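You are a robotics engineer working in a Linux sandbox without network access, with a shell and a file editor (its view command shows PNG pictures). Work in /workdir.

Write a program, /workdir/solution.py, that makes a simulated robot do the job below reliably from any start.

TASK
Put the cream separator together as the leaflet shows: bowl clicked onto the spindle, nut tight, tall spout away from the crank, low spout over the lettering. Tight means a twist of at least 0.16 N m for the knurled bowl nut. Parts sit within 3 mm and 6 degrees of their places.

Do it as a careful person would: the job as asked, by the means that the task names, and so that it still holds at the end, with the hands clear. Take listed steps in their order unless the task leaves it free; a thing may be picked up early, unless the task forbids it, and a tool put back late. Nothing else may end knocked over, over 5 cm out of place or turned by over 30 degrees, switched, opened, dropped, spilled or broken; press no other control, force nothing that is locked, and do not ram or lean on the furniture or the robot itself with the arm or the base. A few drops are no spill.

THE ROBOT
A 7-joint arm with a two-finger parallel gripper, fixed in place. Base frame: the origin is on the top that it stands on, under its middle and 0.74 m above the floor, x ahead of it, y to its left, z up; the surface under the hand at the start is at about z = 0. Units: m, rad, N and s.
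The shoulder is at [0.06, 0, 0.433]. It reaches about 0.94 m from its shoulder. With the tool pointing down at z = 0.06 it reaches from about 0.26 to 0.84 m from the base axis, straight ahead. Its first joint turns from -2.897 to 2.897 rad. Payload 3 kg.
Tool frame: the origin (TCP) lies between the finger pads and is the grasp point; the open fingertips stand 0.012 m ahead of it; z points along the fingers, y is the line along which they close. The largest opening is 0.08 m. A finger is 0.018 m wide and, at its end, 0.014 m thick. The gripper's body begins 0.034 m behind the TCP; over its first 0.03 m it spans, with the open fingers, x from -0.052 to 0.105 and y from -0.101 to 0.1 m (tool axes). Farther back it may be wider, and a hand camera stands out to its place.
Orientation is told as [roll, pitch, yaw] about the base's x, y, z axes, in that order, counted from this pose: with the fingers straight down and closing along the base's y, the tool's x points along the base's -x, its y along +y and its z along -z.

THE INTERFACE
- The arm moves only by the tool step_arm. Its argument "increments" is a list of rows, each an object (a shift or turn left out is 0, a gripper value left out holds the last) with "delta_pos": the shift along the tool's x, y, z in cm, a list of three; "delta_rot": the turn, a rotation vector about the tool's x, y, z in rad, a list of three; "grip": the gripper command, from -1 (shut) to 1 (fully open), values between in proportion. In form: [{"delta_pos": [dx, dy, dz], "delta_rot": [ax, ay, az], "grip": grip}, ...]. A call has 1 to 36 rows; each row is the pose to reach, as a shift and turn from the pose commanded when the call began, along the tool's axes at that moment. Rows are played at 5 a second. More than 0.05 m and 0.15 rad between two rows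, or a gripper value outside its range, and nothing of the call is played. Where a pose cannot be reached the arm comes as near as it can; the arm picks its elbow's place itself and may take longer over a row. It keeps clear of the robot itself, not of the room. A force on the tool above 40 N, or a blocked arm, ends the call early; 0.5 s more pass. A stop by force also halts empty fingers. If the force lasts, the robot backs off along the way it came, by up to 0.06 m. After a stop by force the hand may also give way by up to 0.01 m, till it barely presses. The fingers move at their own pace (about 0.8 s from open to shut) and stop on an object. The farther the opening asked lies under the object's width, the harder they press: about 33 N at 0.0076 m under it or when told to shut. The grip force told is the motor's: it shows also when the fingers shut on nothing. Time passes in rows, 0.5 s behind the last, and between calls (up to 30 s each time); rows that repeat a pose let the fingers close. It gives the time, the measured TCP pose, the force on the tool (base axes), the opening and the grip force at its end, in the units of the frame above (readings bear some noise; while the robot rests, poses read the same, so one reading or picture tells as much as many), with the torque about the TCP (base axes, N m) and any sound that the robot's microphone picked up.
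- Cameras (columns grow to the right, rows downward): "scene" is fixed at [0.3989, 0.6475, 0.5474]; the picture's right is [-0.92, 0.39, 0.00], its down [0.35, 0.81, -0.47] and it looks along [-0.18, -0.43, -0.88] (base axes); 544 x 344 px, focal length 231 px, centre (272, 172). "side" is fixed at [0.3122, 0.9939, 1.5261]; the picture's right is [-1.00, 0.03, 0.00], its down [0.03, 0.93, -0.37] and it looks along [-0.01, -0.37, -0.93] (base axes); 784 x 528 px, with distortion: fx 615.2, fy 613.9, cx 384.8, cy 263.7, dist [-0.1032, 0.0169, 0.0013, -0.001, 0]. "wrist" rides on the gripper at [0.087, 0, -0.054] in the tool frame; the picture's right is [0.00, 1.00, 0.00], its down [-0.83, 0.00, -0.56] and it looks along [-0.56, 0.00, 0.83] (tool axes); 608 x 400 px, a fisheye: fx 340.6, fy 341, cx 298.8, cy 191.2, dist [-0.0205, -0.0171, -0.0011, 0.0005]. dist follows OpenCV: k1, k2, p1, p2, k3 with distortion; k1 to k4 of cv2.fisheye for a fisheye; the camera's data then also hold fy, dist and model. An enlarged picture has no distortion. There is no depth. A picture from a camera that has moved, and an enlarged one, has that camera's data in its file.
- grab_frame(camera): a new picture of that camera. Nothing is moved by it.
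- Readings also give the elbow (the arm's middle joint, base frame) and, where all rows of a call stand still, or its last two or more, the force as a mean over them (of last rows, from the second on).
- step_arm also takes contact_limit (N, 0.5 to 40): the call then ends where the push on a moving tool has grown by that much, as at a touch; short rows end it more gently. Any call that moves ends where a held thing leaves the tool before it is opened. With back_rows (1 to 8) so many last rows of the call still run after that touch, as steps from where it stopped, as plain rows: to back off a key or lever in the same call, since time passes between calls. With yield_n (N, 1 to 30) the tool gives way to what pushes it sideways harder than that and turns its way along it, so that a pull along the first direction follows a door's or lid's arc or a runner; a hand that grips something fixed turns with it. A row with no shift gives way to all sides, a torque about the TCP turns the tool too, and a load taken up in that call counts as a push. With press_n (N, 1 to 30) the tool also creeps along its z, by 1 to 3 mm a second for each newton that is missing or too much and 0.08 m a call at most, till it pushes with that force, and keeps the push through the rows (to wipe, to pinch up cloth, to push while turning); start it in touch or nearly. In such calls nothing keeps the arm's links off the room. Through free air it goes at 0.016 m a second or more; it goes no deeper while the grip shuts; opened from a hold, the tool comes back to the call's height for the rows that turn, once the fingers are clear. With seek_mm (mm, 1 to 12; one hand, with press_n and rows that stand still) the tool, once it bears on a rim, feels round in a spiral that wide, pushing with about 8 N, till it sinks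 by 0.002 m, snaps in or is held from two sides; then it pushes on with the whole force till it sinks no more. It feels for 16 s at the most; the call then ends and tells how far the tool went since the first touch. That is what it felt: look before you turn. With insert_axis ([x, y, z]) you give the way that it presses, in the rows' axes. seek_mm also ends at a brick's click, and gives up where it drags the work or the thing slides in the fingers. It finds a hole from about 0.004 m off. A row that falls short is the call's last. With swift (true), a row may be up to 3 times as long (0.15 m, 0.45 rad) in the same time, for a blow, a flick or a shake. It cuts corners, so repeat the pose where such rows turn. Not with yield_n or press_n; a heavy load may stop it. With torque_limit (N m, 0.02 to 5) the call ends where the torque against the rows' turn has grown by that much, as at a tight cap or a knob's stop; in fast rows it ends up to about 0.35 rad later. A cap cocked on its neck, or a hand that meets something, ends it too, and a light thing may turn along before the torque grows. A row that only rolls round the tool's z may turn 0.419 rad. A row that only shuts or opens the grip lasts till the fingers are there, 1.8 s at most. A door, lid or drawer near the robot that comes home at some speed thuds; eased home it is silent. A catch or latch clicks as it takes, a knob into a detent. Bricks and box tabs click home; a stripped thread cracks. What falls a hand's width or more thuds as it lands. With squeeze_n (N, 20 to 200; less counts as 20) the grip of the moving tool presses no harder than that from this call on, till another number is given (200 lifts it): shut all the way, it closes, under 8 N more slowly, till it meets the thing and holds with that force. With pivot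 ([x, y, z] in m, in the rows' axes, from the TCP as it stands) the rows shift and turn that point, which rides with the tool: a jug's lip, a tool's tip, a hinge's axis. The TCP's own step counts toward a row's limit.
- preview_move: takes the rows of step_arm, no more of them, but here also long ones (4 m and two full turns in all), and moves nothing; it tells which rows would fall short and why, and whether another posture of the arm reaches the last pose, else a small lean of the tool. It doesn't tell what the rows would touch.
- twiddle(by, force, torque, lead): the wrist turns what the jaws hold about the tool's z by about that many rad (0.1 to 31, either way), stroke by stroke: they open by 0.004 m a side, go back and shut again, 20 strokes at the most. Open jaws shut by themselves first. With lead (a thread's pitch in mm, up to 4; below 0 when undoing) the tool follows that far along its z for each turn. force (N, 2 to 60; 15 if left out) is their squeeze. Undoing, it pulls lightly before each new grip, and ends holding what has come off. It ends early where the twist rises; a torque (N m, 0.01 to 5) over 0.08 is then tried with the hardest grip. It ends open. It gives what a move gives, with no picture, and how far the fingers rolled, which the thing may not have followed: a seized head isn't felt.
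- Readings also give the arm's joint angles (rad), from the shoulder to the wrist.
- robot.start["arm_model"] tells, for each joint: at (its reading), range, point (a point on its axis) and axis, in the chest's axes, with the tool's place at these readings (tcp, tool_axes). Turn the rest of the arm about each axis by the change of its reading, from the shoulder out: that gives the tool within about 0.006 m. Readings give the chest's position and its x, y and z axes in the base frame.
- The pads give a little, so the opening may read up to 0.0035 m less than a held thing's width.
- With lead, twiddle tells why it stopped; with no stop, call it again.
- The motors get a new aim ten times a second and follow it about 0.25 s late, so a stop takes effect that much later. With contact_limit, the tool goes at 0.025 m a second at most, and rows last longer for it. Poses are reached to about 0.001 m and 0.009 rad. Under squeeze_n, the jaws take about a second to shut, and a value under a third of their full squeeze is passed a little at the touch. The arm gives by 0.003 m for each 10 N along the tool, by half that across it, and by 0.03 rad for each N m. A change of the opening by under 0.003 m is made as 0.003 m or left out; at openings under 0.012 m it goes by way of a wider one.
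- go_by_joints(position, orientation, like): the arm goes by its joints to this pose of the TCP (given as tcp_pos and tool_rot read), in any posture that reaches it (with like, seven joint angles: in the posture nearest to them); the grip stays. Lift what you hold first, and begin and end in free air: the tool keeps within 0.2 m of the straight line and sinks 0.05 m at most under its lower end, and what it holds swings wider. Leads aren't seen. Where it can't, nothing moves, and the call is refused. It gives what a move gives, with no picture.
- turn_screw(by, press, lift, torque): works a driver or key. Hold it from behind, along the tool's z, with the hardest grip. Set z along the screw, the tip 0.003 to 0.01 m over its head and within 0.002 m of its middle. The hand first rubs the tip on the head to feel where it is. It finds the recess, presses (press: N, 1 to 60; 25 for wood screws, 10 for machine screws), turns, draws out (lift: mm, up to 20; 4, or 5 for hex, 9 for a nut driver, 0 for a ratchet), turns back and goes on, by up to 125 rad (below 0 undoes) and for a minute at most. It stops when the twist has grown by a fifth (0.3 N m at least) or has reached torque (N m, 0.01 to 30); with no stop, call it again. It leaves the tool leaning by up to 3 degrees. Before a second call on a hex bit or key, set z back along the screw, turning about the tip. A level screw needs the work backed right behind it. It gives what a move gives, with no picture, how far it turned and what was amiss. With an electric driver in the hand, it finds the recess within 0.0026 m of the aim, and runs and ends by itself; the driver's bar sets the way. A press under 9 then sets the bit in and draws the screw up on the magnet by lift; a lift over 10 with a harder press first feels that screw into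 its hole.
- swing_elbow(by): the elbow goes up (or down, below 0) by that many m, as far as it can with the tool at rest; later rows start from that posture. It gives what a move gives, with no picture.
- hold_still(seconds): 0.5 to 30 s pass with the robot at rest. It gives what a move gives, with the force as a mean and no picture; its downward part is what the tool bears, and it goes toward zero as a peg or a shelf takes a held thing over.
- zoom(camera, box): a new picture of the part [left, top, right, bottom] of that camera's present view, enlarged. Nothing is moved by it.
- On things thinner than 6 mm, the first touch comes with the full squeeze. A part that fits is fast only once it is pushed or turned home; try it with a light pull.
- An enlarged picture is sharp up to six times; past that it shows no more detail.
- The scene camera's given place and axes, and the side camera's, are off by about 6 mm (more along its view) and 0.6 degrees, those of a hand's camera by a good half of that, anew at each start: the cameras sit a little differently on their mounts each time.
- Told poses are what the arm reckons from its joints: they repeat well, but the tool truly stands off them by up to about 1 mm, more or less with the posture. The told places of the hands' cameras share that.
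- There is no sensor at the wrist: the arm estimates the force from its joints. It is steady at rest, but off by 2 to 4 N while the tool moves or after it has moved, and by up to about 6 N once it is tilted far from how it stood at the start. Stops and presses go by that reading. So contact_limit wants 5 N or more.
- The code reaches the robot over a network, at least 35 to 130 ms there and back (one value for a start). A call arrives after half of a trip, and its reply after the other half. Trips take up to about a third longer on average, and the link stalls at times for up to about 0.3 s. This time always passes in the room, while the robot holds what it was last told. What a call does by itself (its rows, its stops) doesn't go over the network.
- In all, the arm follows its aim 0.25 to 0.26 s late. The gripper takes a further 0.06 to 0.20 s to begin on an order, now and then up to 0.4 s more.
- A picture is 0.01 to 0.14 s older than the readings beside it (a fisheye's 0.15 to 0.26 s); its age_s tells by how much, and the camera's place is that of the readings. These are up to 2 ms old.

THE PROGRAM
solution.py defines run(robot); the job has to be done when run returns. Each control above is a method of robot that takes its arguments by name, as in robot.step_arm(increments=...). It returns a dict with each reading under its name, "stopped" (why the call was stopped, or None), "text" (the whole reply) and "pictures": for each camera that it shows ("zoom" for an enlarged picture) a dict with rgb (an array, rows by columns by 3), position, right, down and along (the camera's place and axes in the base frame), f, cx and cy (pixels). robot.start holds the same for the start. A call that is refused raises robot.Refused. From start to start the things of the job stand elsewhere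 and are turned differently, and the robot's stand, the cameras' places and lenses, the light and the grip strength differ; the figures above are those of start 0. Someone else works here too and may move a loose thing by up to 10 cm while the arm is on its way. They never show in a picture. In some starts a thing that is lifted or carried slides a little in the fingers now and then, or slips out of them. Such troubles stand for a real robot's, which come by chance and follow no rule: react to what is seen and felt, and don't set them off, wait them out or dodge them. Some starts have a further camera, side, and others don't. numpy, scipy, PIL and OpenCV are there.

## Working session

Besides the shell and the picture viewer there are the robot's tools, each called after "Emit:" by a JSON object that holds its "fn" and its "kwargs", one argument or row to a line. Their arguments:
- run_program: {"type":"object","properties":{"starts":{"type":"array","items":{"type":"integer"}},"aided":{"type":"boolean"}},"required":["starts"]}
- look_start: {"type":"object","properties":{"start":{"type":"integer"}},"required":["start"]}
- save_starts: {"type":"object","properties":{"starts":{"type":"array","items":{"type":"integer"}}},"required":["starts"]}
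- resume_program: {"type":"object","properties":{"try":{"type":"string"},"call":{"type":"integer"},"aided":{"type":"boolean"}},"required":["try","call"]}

Start 0 reads:
clock: 0.0
tcp_pos: [0.1909, 0.4617, 0.2917]
tool_rot: [0.0, 0.0, 0.0]
force: [0.0, 0.0, 0.0]
moment: [0.0, 0.0, 0.0]
finger_gap: 0.0801
finger_force: 0.0
joint angles: [1.285, 0.017, 0.009, 2.45, 0.0, 0.674, 1.295]
elbow: [0.0838, 0.0849, 0.7481]
chest position: [0.0002, 0.0, 0.433]
chest axes: [[1.0, 0.0, 0.0], [0.0, 1.0, 0.0], [0.0, 0.0, 1.0]]
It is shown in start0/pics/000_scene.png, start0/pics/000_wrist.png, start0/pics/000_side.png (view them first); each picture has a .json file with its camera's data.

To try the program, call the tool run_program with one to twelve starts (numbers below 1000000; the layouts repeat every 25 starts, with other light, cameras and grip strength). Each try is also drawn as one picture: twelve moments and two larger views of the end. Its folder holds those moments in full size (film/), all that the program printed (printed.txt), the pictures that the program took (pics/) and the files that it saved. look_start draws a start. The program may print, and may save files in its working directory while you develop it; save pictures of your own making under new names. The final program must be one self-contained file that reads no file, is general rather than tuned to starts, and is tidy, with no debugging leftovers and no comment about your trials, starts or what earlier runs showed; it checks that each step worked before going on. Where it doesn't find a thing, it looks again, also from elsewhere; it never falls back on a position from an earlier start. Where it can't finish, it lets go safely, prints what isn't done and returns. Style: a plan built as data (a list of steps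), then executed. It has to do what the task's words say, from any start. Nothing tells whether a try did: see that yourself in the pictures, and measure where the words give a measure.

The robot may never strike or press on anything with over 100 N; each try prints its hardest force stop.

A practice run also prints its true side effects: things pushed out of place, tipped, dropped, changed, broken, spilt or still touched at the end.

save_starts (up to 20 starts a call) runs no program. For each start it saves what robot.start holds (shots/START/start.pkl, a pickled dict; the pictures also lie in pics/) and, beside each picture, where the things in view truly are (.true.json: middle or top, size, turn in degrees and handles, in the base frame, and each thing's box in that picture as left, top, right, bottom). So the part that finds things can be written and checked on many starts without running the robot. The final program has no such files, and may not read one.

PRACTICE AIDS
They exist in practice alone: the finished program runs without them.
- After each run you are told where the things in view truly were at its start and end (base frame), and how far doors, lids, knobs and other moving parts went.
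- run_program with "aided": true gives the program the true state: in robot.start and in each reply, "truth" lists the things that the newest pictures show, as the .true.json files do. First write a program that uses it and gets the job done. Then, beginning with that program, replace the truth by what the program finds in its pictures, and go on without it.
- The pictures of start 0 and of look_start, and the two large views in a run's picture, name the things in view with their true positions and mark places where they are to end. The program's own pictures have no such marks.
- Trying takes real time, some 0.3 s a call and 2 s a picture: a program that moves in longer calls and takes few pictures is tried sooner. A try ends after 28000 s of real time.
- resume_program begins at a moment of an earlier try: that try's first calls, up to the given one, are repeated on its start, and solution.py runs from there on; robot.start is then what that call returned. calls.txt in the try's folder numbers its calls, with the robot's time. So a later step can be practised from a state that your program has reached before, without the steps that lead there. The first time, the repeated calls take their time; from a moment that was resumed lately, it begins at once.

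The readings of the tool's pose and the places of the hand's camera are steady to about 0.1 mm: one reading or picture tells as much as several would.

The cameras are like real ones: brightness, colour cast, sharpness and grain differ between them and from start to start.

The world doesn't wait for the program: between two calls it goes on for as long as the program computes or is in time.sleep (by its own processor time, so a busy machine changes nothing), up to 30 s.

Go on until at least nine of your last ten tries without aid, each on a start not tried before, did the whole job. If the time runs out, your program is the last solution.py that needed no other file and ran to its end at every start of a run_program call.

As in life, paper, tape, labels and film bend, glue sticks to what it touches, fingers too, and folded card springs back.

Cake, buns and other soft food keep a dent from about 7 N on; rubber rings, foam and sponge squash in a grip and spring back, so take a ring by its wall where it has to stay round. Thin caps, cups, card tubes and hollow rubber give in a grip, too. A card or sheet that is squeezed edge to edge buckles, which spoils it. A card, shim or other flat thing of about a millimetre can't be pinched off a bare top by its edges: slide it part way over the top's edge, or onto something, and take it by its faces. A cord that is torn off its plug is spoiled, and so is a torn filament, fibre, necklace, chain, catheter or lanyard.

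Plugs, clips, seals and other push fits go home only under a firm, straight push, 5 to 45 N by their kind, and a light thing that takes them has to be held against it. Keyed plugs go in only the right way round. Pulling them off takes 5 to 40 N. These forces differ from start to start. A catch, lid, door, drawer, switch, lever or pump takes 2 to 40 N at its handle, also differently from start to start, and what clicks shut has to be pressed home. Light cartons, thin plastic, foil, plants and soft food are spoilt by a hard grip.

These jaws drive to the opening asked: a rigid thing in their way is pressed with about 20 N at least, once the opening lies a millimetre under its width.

```bash
cd /workdir; ls -laR . | head -50; for f in start0/pics/*.json; do echo $f; cat $f; echo; done; nproc; free -g; python3 -c "import cv2, scipy, numpy; print(cv2.__version__, scipy.__version__, numpy.__version__)"
```

```text
.:
total 16
drwxr-xr-x  4 agent agent 4096 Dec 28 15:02 .
drwxr-xr-x 22 root  root  4096 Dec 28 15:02 ..
drwxr-xr-x  2 agent agent 4096 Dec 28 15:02 pics
drwxr-xr-x  3 agent agent 4096 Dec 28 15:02 start0

./pics:
total 8
drwxr-xr-x 2 agent agent 4096 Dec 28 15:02 .
drwxr-xr-x 4 agent agent 4096 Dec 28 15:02 ..

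./start0:
total 12
drwxr-xr-x 3 agent agent 4096 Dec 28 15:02 .
drwxr-xr-x 4 agent agent 4096 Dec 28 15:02 ..
drwxr-xr-x 2 agent agent 4096 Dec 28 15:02 pics

./start0/pics:
total 1188
drwxr-xr-x 2 agent agent   4096 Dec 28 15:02 .
drwxr-xr-x 3 agent agent   4096 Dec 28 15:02 ..
-rw-r--r-- 1 agent agent    196 Jan  1  1970 000_scene.json
-rw-r--r-- 1 agent agent 299231 Jan  1  1970 000_scene.png
-rw-r--r-- 1 agent agent    275 Jan  1  1970 000_side.json
-rw-r--r-- 1 agent agent 539351 Jan  1  1970 000_side.png
-rw-r--r-- 1 agent agent    274 Jan  1  1970 000_wrist.json
-rw-r--r-- 1 agent agent 352034 Jan  1  1970 000_wrist.png
start0/pics/000_scene.json
{"position": [0.3989, 0.6475, 0.5474], "right": [-0.9199, 0.3921, 0.0], "down": [0.3463, 0.8125, -0.469], "along": [-0.1839, -0.4315, -0.8832], "f": 230.6, "cx": 272.0, "cy": 172.0, "age_s": 0.13}
start0/pics/000_side.json
{"position": [0.3122, 0.9939, 1.5261], "right": [-0.9995, 0.0321, 0.0], "down": [0.0298, 0.9285, -0.3701], "along": [-0.0119, -0.3699, -0.929], "f": 615.2, "cx": 384.8, "cy": 263.7, "fy": 613.9, "dist": [-0.1032, 0.0169, 0.0013, -0.001, 0], "model": "radial", "age_s": 0.111}
start0/pics/000_wrist.json
{"position": [0.1039, 0.462, 0.3454], "right": [-0.0003, 1.0, -0.0008], "down": [0.8273, 0.0007, 0.5617], "along": [0.5617, -0.0005, -0.8273], "f": 340.6, "cx": 298.8, "cy": 191.2, "fy": 341.0, "dist": [-0.0205, -0.0171, -0.0011, 0.0005], "model": "fisheye", "age_s": 0.198}
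2
               total        used        free      shared  buff/cache   available
Mem:               3           0           3           0           0           3
Swap:              0           0           0
4.12.0 1.16.1 2.3.5
```

View /workdir/start0/pics/000_scene.png

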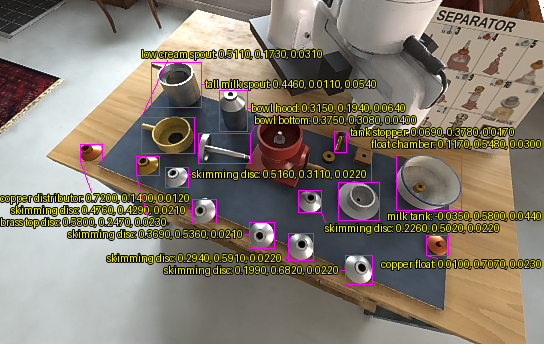

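View /workdir/start0/pics/000_wrist.png

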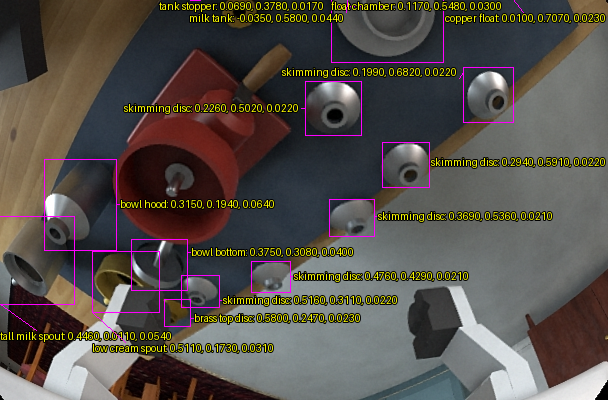

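View /workdir/start0/pics/000_side.png

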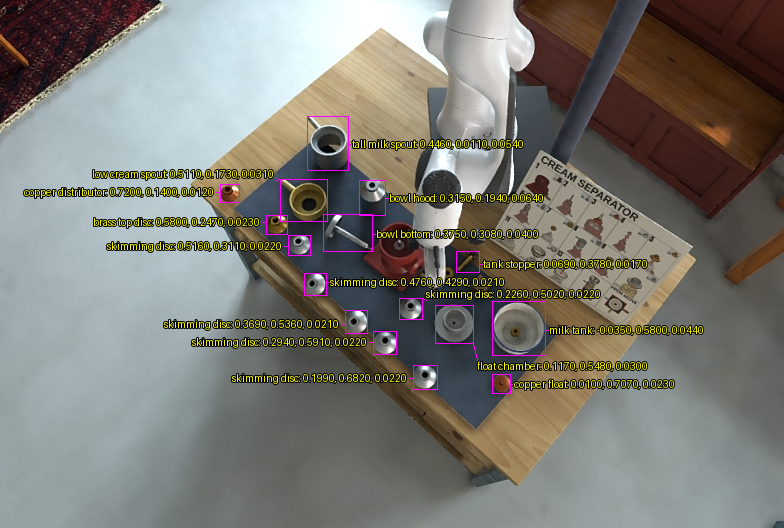

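Emit:
{"fn": "save_starts", "kwargs": {
  "starts": [0,1,2,3,4,5,6,7,8,9,10,11,12,13,14,15,16,17,18,19]
}}

```text
shots/0: start.pkl, pics/000_scene.true.json, pics/000_wrist.true.json, pics/000_side.true.json
shots/1: start.pkl, pics/000_scene.true.json, pics/000_wrist.true.json, pics/000_side.true.json
shots/2: start.pkl, pics/000_scene.true.json, pics/000_wrist.true.json, pics/000_side.true.json
shots/3: start.pkl, pics/000_scene.true.json, pics/000_wrist.true.json, pics/000_side.true.json
shots/4: start.pkl, pics/000_scene.true.json, pics/000_wrist.true.json, pics/000_side.true.json
shots/5: start.pkl, pics/000_scene.true.json, pics/000_wrist.true.json, pics/000_side.true.json
shots/6: start.pkl, pics/000_scene.true.json, pics/000_wrist.true.json, pics/000_side.true.json
shots/7: start.pkl, pics/000_scene.true.json, pics/000_wrist.true.json, pics/000_side.true.json
shots/8: start.pkl, pics/000_scene.true.json, pics/000_wrist.true.json, pics/000_side.true.json
shots/9: start.pkl, pics/000_scene.true.json, pics/000_wrist.true.json, pics/000_side.true.json
shots/10: start.pkl, pics/000_scene.true.json, pics/000_wrist.true.json, pics/000_side.true.json
shots/11: start.pkl, pics/000_scene.true.json, pics/000_wrist.true.json, pics/000_side.true.json
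shots/12: start.pkl, pics/000_scene.true.json, pics/000_wrist.true.json, pics/000_side.true.json
shots/13: start.pkl, pics/000_scene.true.json, pics/000_wrist.true.json, pics/000_side.true.json
shots/14: start.pkl, pics/000_scene.true.json, pics/000_wrist.true.json, pics/000_side.true.json
shots/15: start.pkl, pics/000_scene.true.json, pics/000_wrist.true.json, pics/000_side.true.json
shots/16: start.pkl, pics/000_scene.true.json, pics/000_wrist.true.json, pics/000_side.true.json
shots/17: start.pkl, pics/000_scene.true.json, pics/000_wrist.true.json, pics/000_side.true.json
shots/18: start.pkl, pics/000_scene.true.json, pics/000_wrist.true.json, pics/000_side.true.json
shots/19: start.pkl, pics/000_scene.true.json, pics/000_wrist.true.json, pics/000_side.true.json
```

```bash
cd /workdir; ls shots shots/0 shots/0/pics; cat shots/0/pics/*side*.true.json
```

```text
shots:
0
1
10
11
12
13
14
15
16
17
18
19
2
3
4
5
6
7
8
9

shots/0:
pics
start.pkl

shots/0/pics:
000_scene.json
000_scene.png
000_scene.true.json
000_side.json
000_side.png
000_side.true.json
000_wrist.json
000_wrist.png
000_wrist.true.json
{"time_s": 0.0, "things": [{"name": "copper distributor", "centre": [0.72, 0.14, 0.012], "size": [0.054, 0.054, 0.024], "yaw": 160.0, "tilt": 0, "foot_top_z": [0.0, 0.024], "box": [220, 184, 239, 202]}, {"name": "skimming disc", "centre": [0.516, 0.311, 0.022], "size": [0.058, 0.055, 0.024], "yaw": 135.0, "tilt": 0, "foot_top_z": [0.01, 0.034], "box": [288, 235, 310, 255]}, {"name": "skimming disc", "centre": [0.369, 0.536, 0.021], "size": [0.058, 0.055, 0.024], "yaw": -28.0, "tilt": 19, "foot_top_z": [-0.002, 0.044], "box": [345, 310, 367, 333]}, {"name": "skimming disc", "centre": [0.476, 0.429, 0.021], "size": [0.058, 0.055, 0.024], "yaw": 114.0, "tilt": 19, "foot_top_z":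 [-0.002, 0.044], "box": [304, 273, 326, 295]}, {"name": "skimming disc", "centre": [0.226, 0.502, 0.022], "size": [0.058, 0.055, 0.024], "yaw": 130.0, "tilt": 0, "foot_top_z": [0.01, 0.034], "box": [399, 298, 422, 319]}, {"name": "skimming disc", "centre": [0.294, 0.591, 0.022], "size": [0.058, 0.055, 0.024], "yaw": 112.0, "tilt": 0, "foot_top_z": [0.01, 0.034], "box": [373, 331, 396, 354]}, {"name": "skimming disc", "centre": [0.199, 0.682, 0.022], "size": [0.058, 0.055, 0.024], "yaw": 107.0, "tilt": 0, "foot_top_z": [0.01, 0.034], "box": [413, 365, 437, 389]}, {"name": "brass top disc", "centre": [0.58, 0.247, 0.023], "size": [0.058, 0.055, 0.025], "yaw": 135.0, "tilt": 0, "foot_top_z": [0.01, 0.035], "box": [266, 215, 287, 234]}, {"name": "bowl hood", "centre": [0.315, 0.194, 0.064], "size": [0.068, 0.068, 0.108], "yaw": 135.0, "tilt": 0, "foot_top_z": [0.01, 0.118], "handles": [[0.315, 0.194, 0.113]], "box": [359, 180, 385, 215]}, {"name": "tall milk spout", "centre": [0.446, 0.011, 0.054], "size": [0.158, 0.1, 0.087], "yaw": -58.0, "tilt": 0, "foot_top_z": [0.01, 0.097], "handles": [[0.405, 0.077, 0.091]], "box": [307, 116, 348, 170]}, {"name": "low cream spout", "centre": [0.511, 0.173, 0.031], "size": [0.158, 0.1, 0.041], "yaw": -45.0, "tilt": 0, "foot_top_z": [0.01, 0.051], "handles": [[0.457, 0.228, 0.045]], "box": [280, 179, 327, 221]}, {"name": "float chamber", "centre": [0.117, 0.548, 0.03], "size": [0.1, 0.1, 0.039], "yaw": 135.0, "tilt": 0, "foot_top_z": [0.01, 0.049], "handles": [[0.117, 0.548, 0.037]], "box": [435, 305, 473, 343]}, {"name": "copper float", "centre": [0.01, 0.707, 0.023], "size": [0.044, 0.044, 0.025], "yaw": 82.0, "tilt": 0, "foot_top_z": [0.01, 0.035], "box": [492, 374, 510, 393]}, {"name": "milk tank", "centre": [-0.035, 0.58, 0.044],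 "size": [0.13, 0.13, 0.068], "yaw": 135.0, "tilt": 0, "foot_top_z": [0.01, 0.078], "handles": [[0.01, 0.625, 0.072]], "box": [492, 301, 545, 355]}, {"name": "tank stopper", "centre": [0.069, 0.378, 0.017], "size": [0.022, 0.022, 0.08], "yaw": -46.0, "tilt": 100, "foot_top_z": [-0.001, 0.035], "box": [456, 251, 479, 272]}, {"name": "bowl bottom", "centre": [0.375, 0.308, 0.04], "size": [0.076, 0.076, 0.126], "yaw": 149.0, "tilt": 99, "foot_top_z": [-0.008, 0.087], "handles": [[0.369, 0.312, 0.039]], "box": [323, 214, 372, 251]}]}
```

```bash
cd /workdir; python3 -c "
import pickle
s=pickle.load(open('shots/0/start.pkl','rb'))
for k,v in s.items():
    if k=='pictures':
        for c,p in v.items(): print(c,{a:(b.shape if a=='rgb' else b) for a,b in p.items()})
    else: print(k,repr(v))
import json,glob
for i in range(20):
    s=pickle.load(open(f'shots/{i}/start.pkl','rb'))
    print(i,s['tcp_pos'],s['tool_rot'],[(c,p['rgb'].shape,round(p['f']),p.get('model'),p['position']) for c,p in s['pictures'].items()])
"
cat > solution.py <<'E'
import numpy as np
def run(robot):
    for box in ([490,140,700,330],[520,140,620,230],[600,180,700,280],[490,210,600,300],[570,240,680,330],[300,180,420,300],[360,210,480,300],[420,280,560,400]):
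        r=robot.zoom(camera='side',box=box)
        print(r['text'])
    for box in ([420,0,544,150],[430,10,544,80],[420,70,544,150],[180,90,330,200],[300,120,380,180],[130,50,260,170]):
        r=robot.zoom(camera='scene',box=box)
    print({k:(v.shape if k=='rgb' else v) for k,v in r['pictures']['zoom'].items()})
E
```

```text
stopped None
text 'clock: 0.0\ntcp_pos: [0.1909, 0.4617, 0.2917]\ntool_rot: [0.0, 0.0, 0.0]\nforce: [0.0, 0.0, 0.0]\nmoment: [0.0, 0.0, 0.0]\nfinger_gap: 0.0801\nfinger_force: 0.0\njoint angles: [1.285, 0.017, 0.009, 2.45, 0.0, 0.674, 1.295]\nelbow: [0.0838, 0.0849, 0.7481]\nchest position: [0.0002, 0.0, 0.433]\nchest axes: [[1.0, 0.0, 0.0], [0.0, 1.0, 0.0], [0.0, 0.0, 1.0]]'
clock 0.0
tcp_pos [0.1909, 0.4617, 0.2917]
tool_rot [0.0, 0.0, 0.0]
force [0.0, 0.0, 0.0]
moment [0.0, 0.0, 0.0]
finger_gap 0.0801
finger_force 0.0
joint angles [1.285, 0.017, 0.009, 2.45, 0.0, 0.674, 1.295]
elbow [0.0838, 0.0849, 0.7481]
chest position [0.0002, 0.0, 0.433]
chest axes [[1.0, 0.0, 0.0], [0.0, 1.0, 0.0], [0.0, 0.0, 1.0]]
scene {'position': array([0.3989, 0.6475, 0.5474]), 'right': array([-0.9199,  0.3921,  0.    ]), 'down': array([ 0.3463,  0.8125, -0.469 ]), 'along': array([-0.1839, -0.4315, -0.8832]), 'f': 230.6, 'cx': 272.0, 'cy': 172.0, 'age_s': 0.13, 'rgb': (344, 544, 3)}
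wrist {'position': array([0.1039, 0.462 , 0.3454]), 'right': array([-3.e-04,  1.e+00, -8.e-04]), 'down': array([8.273e-01, 7.000e-04, 5.617e-01]), 'along': array([ 5.617e-01, -5.000e-04, -8.273e-01]), 'f': 340.6, 'cx': 298.8, 'cy': 191.2, 'fy': 341.0, 'dist': array([-0.0205, -0.0171, -0.0011,  0.0005]), 'model': 'fisheye', 'age_s': 0.198, 'rgb': (400, 608, 3)}
side {'position': array([0.3122, 0.9939, 1.5261]), 'right': array([-0.9995,  0.0321,  0.    ]), 'down': array([ 0.0298,  0.9285, -0.3701]), 'along': array([-0.0119, -0.3699, -0.929 ]), 'f': 615.2, 'cx': 384.8, 'cy': 263.7, 'fy': 613.9, 'dist': array([-0.1032,  0.0169,  0.0013, -0.001 ,  0.    ]), 'model': 'radial', 'age_s': 0.111, 'rgb': (528, 784, 3)}
arm_model {'at': [1.28543, 0.01745, 0.00942, 2.45097, -0.00035, 0.6737, 1.29503], 'range': [[-2.86234, 2.86234], [-1.72788, 1.72788], [-2.86234, 2.86234], [0.10472, 3.03687], [-2.86234, 2.86234], [-0.57596, 3.12414], [-3.64774, 2.07694]], 'point': [[0.06, 0.0, 0.0], [0.06, 0.0, 0.0], [0.0616, 0.0053, 0.316], [0.084, 0.0847, 0.3145], [0.1668, 0.3771, 0.0657], [0.1668, 0.3771, 0.0657], [0.1907, 0.4617, -0.0413]], 'axis': [[0.0, 0.0, 1.0], [-0.9596, 0.2815, 0.0], [0.0049, 0.0168, 0.9998], [-0.9622, 0.2724, 0.0002], [0.1697, 0.5998, -0.7819], [-0.9622, 0.2722, 0.0], [-0.0002, -0.0006, -1.0]], 'slides': [False, False, False, False, False, False, False], 'tcp': [0.1907, 0.4616, -0.1413], 'tool_axes': [[-1.0, -0.0001, 0.0002], [-0.0001, 1.0, -0.0006], [-0.0002, -0.0006, -1.0]]}
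0 [0.1909, 0.4617, 0.2917] [0.0, 0.0, 0.0] [('scene', (344, 544, 3), 231, None, array([0.3989, 0.6475, 0.5474])), ('wrist', (400, 608, 3), 341, 'fisheye', array([0.1039, 0.462 , 0.3454])), ('side', (528, 784, 3), 615, 'radial', array([0.3122, 0.9939, 1.5261]))]
1 [0.1387, 0.4369, 0.3173] [0.0, 0.0, 0.0] [('scene', (344, 544, 3), 208, None, array([0.3983, 0.6472, 0.5478])), ('wrist', (400, 608, 3), 341, 'fisheye', array([0.0525, 0.437 , 0.3707])), ('side', (528, 784, 3), 418, 'radial', array([0.0926, 0.6312, 1.3426]))]
2 [0.0044, 0.374, 0.3911] [0.002, 0.0, 0.002] [('scene', (344, 544, 3), 182, None, array([0.2195, 0.648 , 0.5471])), ('wrist', (400, 608, 3), 341, 'fisheye', array([-0.0824,  0.3735,  0.4447])), ('side', (528, 784, 3), 655, 'radial', array([0.6427, 0.6297, 1.5502]))]
3 [0.4595, -0.2279, 0.3803] [0.0, -0.002, 0.0] [('scene', (344, 544, 3), 244, None, array([0.2224, 0.6468, 0.7083])), ('wrist', (400, 608, 3), 341, 'fisheye', array([ 0.3732, -0.2281,  0.4337])), ('side', (528, 784, 3), 655, 'radial', array([0.8819, 0.1157, 1.5181]))]
4 [0.4707, -0.1167, 0.2911] [-0.002, -0.002, 0.004] [('scene', (344, 544, 3), 182, None, array([ 0.22  , -0.4981,  0.547 ])), ('wrist', (400, 608, 3), 341, 'fisheye', array([ 0.384 , -0.1175,  0.3445])), ('side', (528, 784, 3), 502, 'radial', array([ 0.6519, -0.3372,  1.2465]))]
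5 [0.5311, 0.0411, 0.3634] [0.0, 0.0, 0.0] [('scene', (344, 544, 3), 182, None, array([0.0525, 0.499 , 0.7075])), ('wrist', (400, 608, 3), 341, 'fisheye', array([0.4443, 0.0414, 0.4171])), ('side', (528, 784, 3), 532, 'radial', array([0.4143, 0.5676, 1.2221]))]
6 [0.4254, -0.1445, 0.3762] [0.0, 0.002, 0.0] [('scene', (344, 544, 3), 207, None, array([0.2231, 0.6477, 0.7082])), ('wrist', (400, 608, 3), 341, 'fisheye', array([ 0.3387, -0.1448,  0.4302])), ('side', (528, 784, 3), 573, 'radial', array([0.8059, 0.2278, 1.1814]))]
7 [0.5016, 0.1066, 0.2934] [0.0, 0.0, 0.002] [('scene', (344, 544, 3), 182, None, array([0.2202, 0.6469, 0.7077])), ('wrist', (400, 608, 3), 341, 'fisheye', array([0.4147, 0.1065, 0.3469])), ('side', (528, 784, 3), 478, 'radial', array([0.3238, 0.6673, 1.2133]))]
8 [0.0751, 0.4732, 0.3712] [0.0, 0.0, 0.0] [('scene', (344, 544, 3), 252, None, array([0.3987, 0.4976, 0.7074])), ('wrist', (400, 608, 3), 341, 'fisheye', array([-0.0112,  0.4728,  0.4245])), ('side', (528, 784, 3), 390, 'radial', array([0.2954, 0.2973, 1.3015]))]
9 [0.4811, 0.0665, 0.3124] [0.0, -0.002, -0.002] [('scene', (344, 544, 3), 222, None, array([0.2232, 0.6476, 0.5483])), ('wrist', (400, 608, 3), 341, 'fisheye', array([0.3946, 0.0668, 0.3656])), ('side', (528, 784, 3), 528, 'radial', array([0.7328, 0.2593, 1.2165]))]
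10 [0.1403, 0.5358, 0.3971] [0.0, 0.002, 0.0] [('scene', (344, 544, 3), 276, None, array([0.3981, 0.6475, 0.7076])), ('wrist', (400, 608, 3), 341, 'fisheye', array([0.054 , 0.5355, 0.4507])), ('side', (528, 784, 3), 489, 'radial', array([0.3794, 0.6531, 1.2419]))]
11 [-0.0048, 0.42, 0.2892] [0.0, 0.0, -0.002] [('scene', (344, 544, 3), 232, None, array([0.3989, 0.4986, 0.707 ])), ('wrist', (400, 608, 3), 341, 'fisheye', array([-0.092 ,  0.4202,  0.3429])), ('side', (528, 784, 3), 415, 'radial', array([0.4816, 0.5037, 1.24  ]))]
12 [0.2862, 0.3555, 0.2913] [0.0, 0.0, 0.0] [('scene', (344, 544, 3), 242, None, array([0.3991, 0.4994, 0.7068])), ('wrist', (400, 608, 3), 341, 'fisheye', array([0.1999, 0.3556, 0.3449])), ('side', (528, 784, 3), 586, 'radial', array([0.7494, 0.6274, 1.5642]))]
13 [0.4673, 0.3002, 0.3814] [0.0, 0.0, 0.0] [('scene', (344, 544, 3), 182, None, array([0.2207, 0.4996, 0.7068])), ('wrist', (400, 608, 3), 341, 'fisheye', array([0.3808, 0.2999, 0.4351])), ('side', (528, 784, 3), 521, 'radial', array([0.3942, 0.7975, 1.1926]))]
14 [0.4708, 0.1448, 0.378] [0.0, 0.0, 0.0] [('scene', (344, 544, 3), 202, None, array([0.3978, 0.6479, 0.7075])), ('wrist', (400, 608, 3), 341, 'fisheye', array([0.3838, 0.1446, 0.4316])), ('side', (528, 784, 3), 655, 'radial', array([0.7414, 0.7209, 1.5411]))]
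15 [0.5016, 0.1533, 0.3404] [0.0, 0.0, 0.0] [('scene', (344, 544, 3), 260, None, array([ 0.4026, -0.6466,  0.7086])), ('wrist', (400, 608, 3), 341, 'fisheye', array([0.4152, 0.153 , 0.3941])), ('side', (528, 784, 3), 563, 'radial', array([0.8804, 0.5416, 1.5105]))]
16 [-0.0044, 0.4947, 0.3495] [0.002, 0.0, 0.0] [('scene', (344, 544, 3), 275, None, array([0.3983, 0.6475, 0.7075])), ('wrist', (400, 608, 3), 341, 'fisheye', array([-0.0917,  0.4946,  0.403 ])), ('side', (528, 784, 3), 466, 'radial', array([0.7033, 0.5438, 1.1978]))]
17 [0.5126, 0.1671, 0.3544] [0.0, 0.001, 0.0] [('scene', (344, 544, 3), 182, None, array([0.2226, 0.4979, 0.5478])), ('wrist', (400, 608, 3), 341, 'fisheye', array([0.4259, 0.1667, 0.4079])), ('side', (528, 784, 3), 623, 'radial', array([0.9686, 0.4435, 1.4858]))]
18 [0.1786, 0.3467, 0.3573] [-0.002, 0.0, 0.0] [('scene', (344, 544, 3), 262, None, array([0.3983, 0.4979, 0.7074])), ('wrist', (400, 608, 3), 341, 'fisheye', array([0.0919, 0.3463, 0.4109])), ('side', (528, 784, 3), 497, 'radial', array([0.487 , 0.4179, 1.294 ]))]
19 [0.1209, 0.4851, 0.3836] [0.002, -0.001, 0.004] [('scene', (344, 544, 3), 219, None, array([0.397 , 0.4973, 0.5484])), ('wrist', (400, 608, 3), 341, 'fisheye', array([0.0345, 0.4845, 0.437 ])), ('side', (528, 784, 3), 610, 'radial', array([0.253 , 0.8277, 1.5392]))]
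```

Emit:
{"fn": "run_program", "kwargs": {
  "starts": [0],
  "aided": true
}}

```text
start 0: the program ran to its end; ended at 2 s after 14 calls; force stops 0; side effects: none; picture: runs/002_start0/film.png
truly, at the start (base frame, m): copper distributor middle [0.72, 0.14, 0.012], turned 160.0 degrees; skimming disc middle [0.516, 0.311, 0.022], turned 135.0 degrees; skimming disc middle [0.369, 0.536, 0.021], turned -28.0 degrees; skimming disc middle [0.476, 0.429, 0.021], turned 114.0 degrees; skimming disc middle [0.226, 0.502, 0.022], turned 130.0 degrees; skimming disc middle [0.294, 0.591, 0.022], turned 112.0 degrees; skimming disc middle [0.199, 0.682, 0.022], turned 107.0 degrees; brass top disc middle [0.58, 0.247, 0.023], turned 135.0 degrees; bowl hood middle [0.315, 0.194, 0.064], turned 135.0 degrees; tall milk spout middle [0.446, 0.011, 0.054], turned -58.0 degrees; low cream spout middle [0.511, 0.173, 0.031], turned -45.0 degrees; float chamber middle [0.117, 0.548, 0.03], turned 135.0 degrees; copper float middle [0.01, 0.707, 0.023], turned 82.0 degrees; milk tank middle [-0.035, 0.58, 0.044], turned 135.0 degrees; tank stopper middle [0.069, 0.378, 0.017], turned -46.0 degrees; bowl bottom middle [0.375, 0.308, 0.04], turned 149.0 degrees
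truly, at the end (base frame, m): copper distributor middle [0.72, 0.14, 0.012], turned 160.0 degrees; skimming disc middle [0.516, 0.311, 0.022], turned 135.0 degrees; skimming disc middle [0.369, 0.536, 0.021], turned -28.0 degrees; skimming disc middle [0.476, 0.429, 0.021], turned 114.0 degrees; skimming disc middle [0.226, 0.502, 0.022], turned 130.0 degrees; skimming disc middle [0.294, 0.591, 0.022], turned 112.0 degrees; skimming disc middle [0.199, 0.682, 0.022], turned 107.0 degrees; brass top disc middle [0.58, 0.247, 0.023], turned 135.0 degrees; bowl hood middle [0.315, 0.194, 0.064], turned 135.0 degrees; tall milk spout middle [0.446, 0.011, 0.054], turned -58.0 degrees; low cream spout middle [0.511, 0.173, 0.031], turned -45.0 degrees; float chamber middle [0.117, 0.548, 0.03], turned 135.0 degrees; copper float middle [0.01, 0.707, 0.023], turned 82.0 degrees; milk tank middle [-0.035, 0.58, 0.044], turned 135.0 degrees; tank stopper middle [0.069, 0.378, 0.017], turned -46.0 degrees; bowl bottom middle [0.375, 0.308, 0.04], turned 149.0 degrees
2.68 times; it has an f, cx and cy of its own
5.68 times; it has an f, cx and cy of its own
5.10 times; it has an f, cx and cy of its own
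5.76 times; it has an f, cx and cy of its own
5.69 times; it has an f, cx and cy of its own
4.37 times; it has an f, cx and cy of its own
5.83 times; it has an f, cx and cy of its own
4.32 times; it has an f, cx and cy of its own
{'position': array([0.3989, 0.6475, 0.5474]), 'right': array([-0.9199,  0.3921,  0.    ]), 'down': array([ 0.3463,  0.8125, -0.469 ]), 'along': array([-0.1839, -0.4315, -0.8832]), 'f': 661.1, 'cx': 492.7, 'cy': 349.7, 'age_s': 0.13, 'rgb': (344, 544, 3)}
```

```bash
cd /workdir; ls -R runs/002_start0; cat runs/002_start0/printed.txt; cat runs/002_start0/calls.txt
```

```text
runs/002_start0:
calls.txt
film
film.png
pics
printed.txt
solution.py

runs/002_start0/film:
00_0s.png
01_0s.png
02_0s.png
03_0s.png
04_0s.png
05_0s.png
06_2s.png
07_2s.png
08_2s.png
09_2s.png
10_2s.png
11_2s.png

runs/002_start0/pics:
000_scene.json
000_scene.png
000_side.json
000_side.png
000_wrist.json
000_wrist.png
001_zoom.json
001_zoom.png
002_zoom.json
002_zoom.png
003_zoom.json
003_zoom.png
004_zoom.json
004_zoom.png
005_zoom.json
005_zoom.png
006_zoom.json
006_zoom.png
007_zoom.json
007_zoom.png
008_zoom.json
008_zoom.png
009_zoom.json
009_zoom.png
010_zoom.json
010_zoom.png
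011_zoom.json
011_zoom.png
012_zoom.json
012_zoom.png
013_zoom.json
013_zoom.png
014_zoom.json
014_zoom.png
2.68 times; it has an f, cx and cy of its own
5.68 times; it has an f, cx and cy of its own
5.10 times; it has an f, cx and cy of its own
5.76 times; it has an f, cx and cy of its own
5.69 times; it has an f, cx and cy of its own
4.37 times; it has an f, cx and cy of its own
5.83 times; it has an f, cx and cy of its own
4.32 times; it has an f, cx and cy of its own
{'position': array([0.3989, 0.6475, 0.5474]), 'right': array([-0.9199,  0.3921,  0.    ]), 'down': array([ 0.3463,  0.8125, -0.469 ]), 'along': array([-0.1839, -0.4315, -0.8832]), 'f': 661.1, 'cx': 492.7, 'cy': 349.7, 'age_s': 0.13, 'rgb': (344, 544, 3)}
1 0.1 s zoom
2 0.2 s zoom
3 0.3 s zoom
4 0.5 s zoom
5 0.6 s zoom
6 0.7 s zoom
7 0.9 s zoom
8 1.0 s zoom
9 1.1 s zoom
10 1.2 s zoom
11 1.4 s zoom
12 1.5 s zoom
13 1.6 s zoom
14 1.7 s zoom
```

View /workdir/runs/002_start0/film.png

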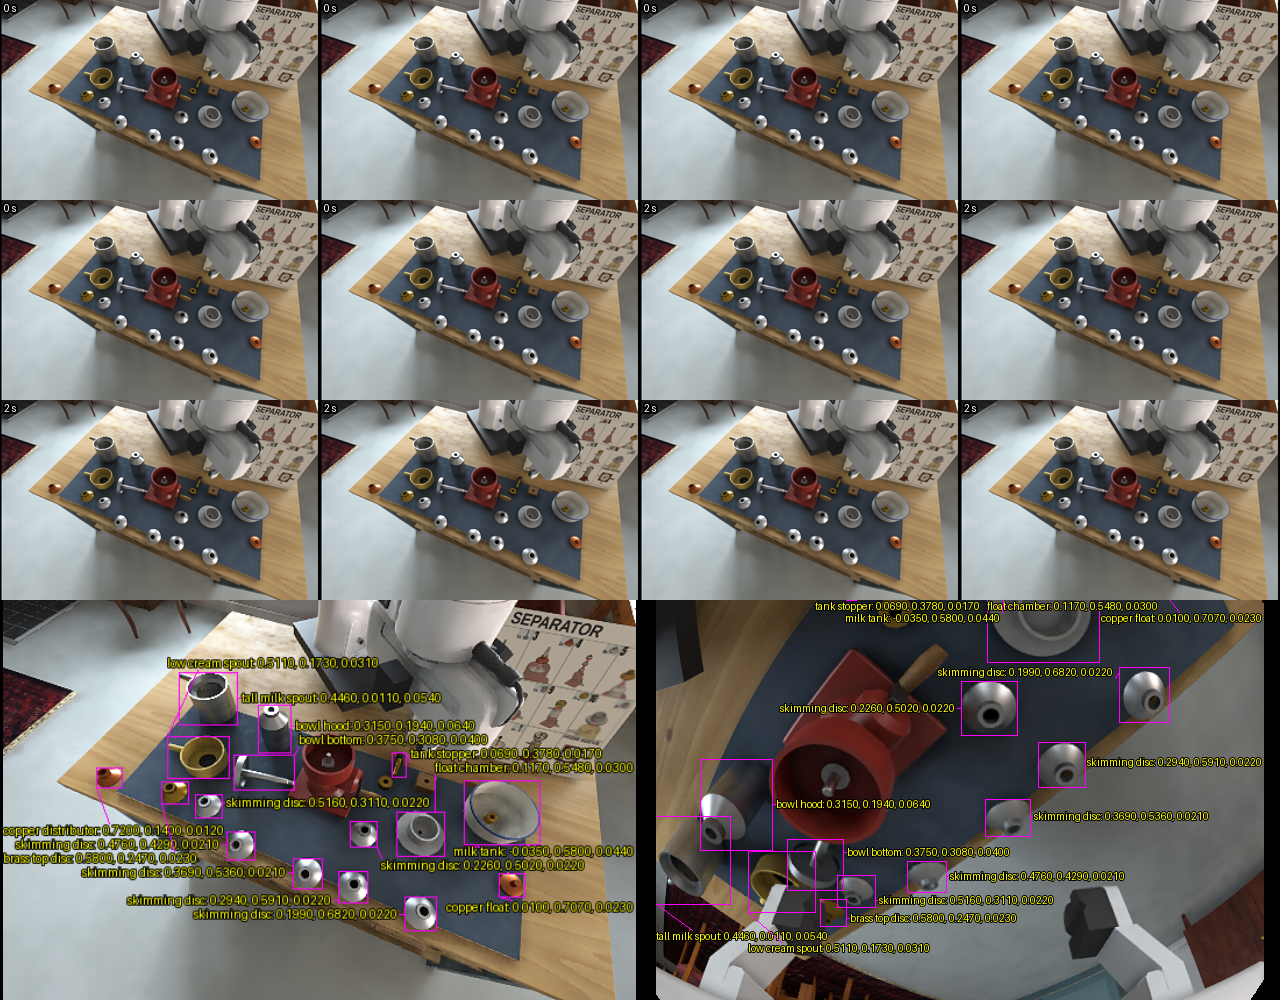

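View /workdir/runs/002_start0/pics/001_zoom.png

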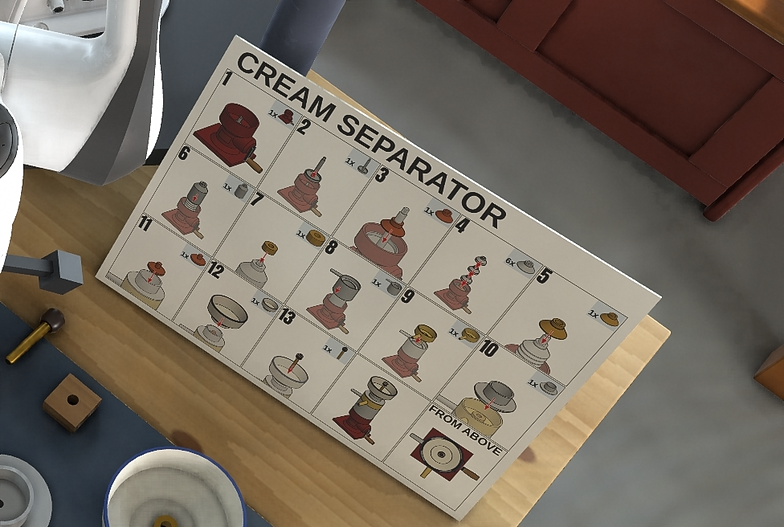

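```bash
cd /workdir; mkdir -p tmp; cat > mont.py <<'E'
import sys, cv2, numpy as np
def mont(files, out, cols=2, w=None, label=True):
    ims=[cv2.imread(f) if isinstance(f,str) else f for f in files]
    if w: ims=[cv2.resize(i,(w,int(i.shape[0]*w/i.shape[1])),interpolation=cv2.INTER_AREA if w<i.shape[1] else cv2.INTER_CUBIC) for i in ims]
    H=max(i.shape[0] for i in ims); W=max(i.shape[1] for i in ims)
    rows=(len(ims)+cols-1)//cols
    M=np.zeros((rows*H,cols*W,3),np.uint8)
    for k,i in enumerate(ims):
        r,c=divmod(k,cols); M[r*H:r*H+i.shape[0],c*W:c*W+i.shape[1]]=i
        if label and isinstance(files[k],str):
            cv2.putText(M,'/'.join(files[k].split('/')[-3::2])[-28:],(c*W+3,r*H+12),0,0.4,(0,255,255),1)
    cv2.imwrite(out,M)
if __name__=='__main__':
    mont(sys.argv[4:],sys.argv[1],int(sys.argv[2]),int(sys.argv[3]) or None)
E
python3 mont.py tmp/a.png 2 0 runs/002_start0/pics/00[2-5]_zoom.png;python3 mont.py tmp/b.png 2 0 runs/002_start0/pics/00[6-8]_zoom.png runs/002_start0/pics/012_zoom.png
```

```text
(no output)
```

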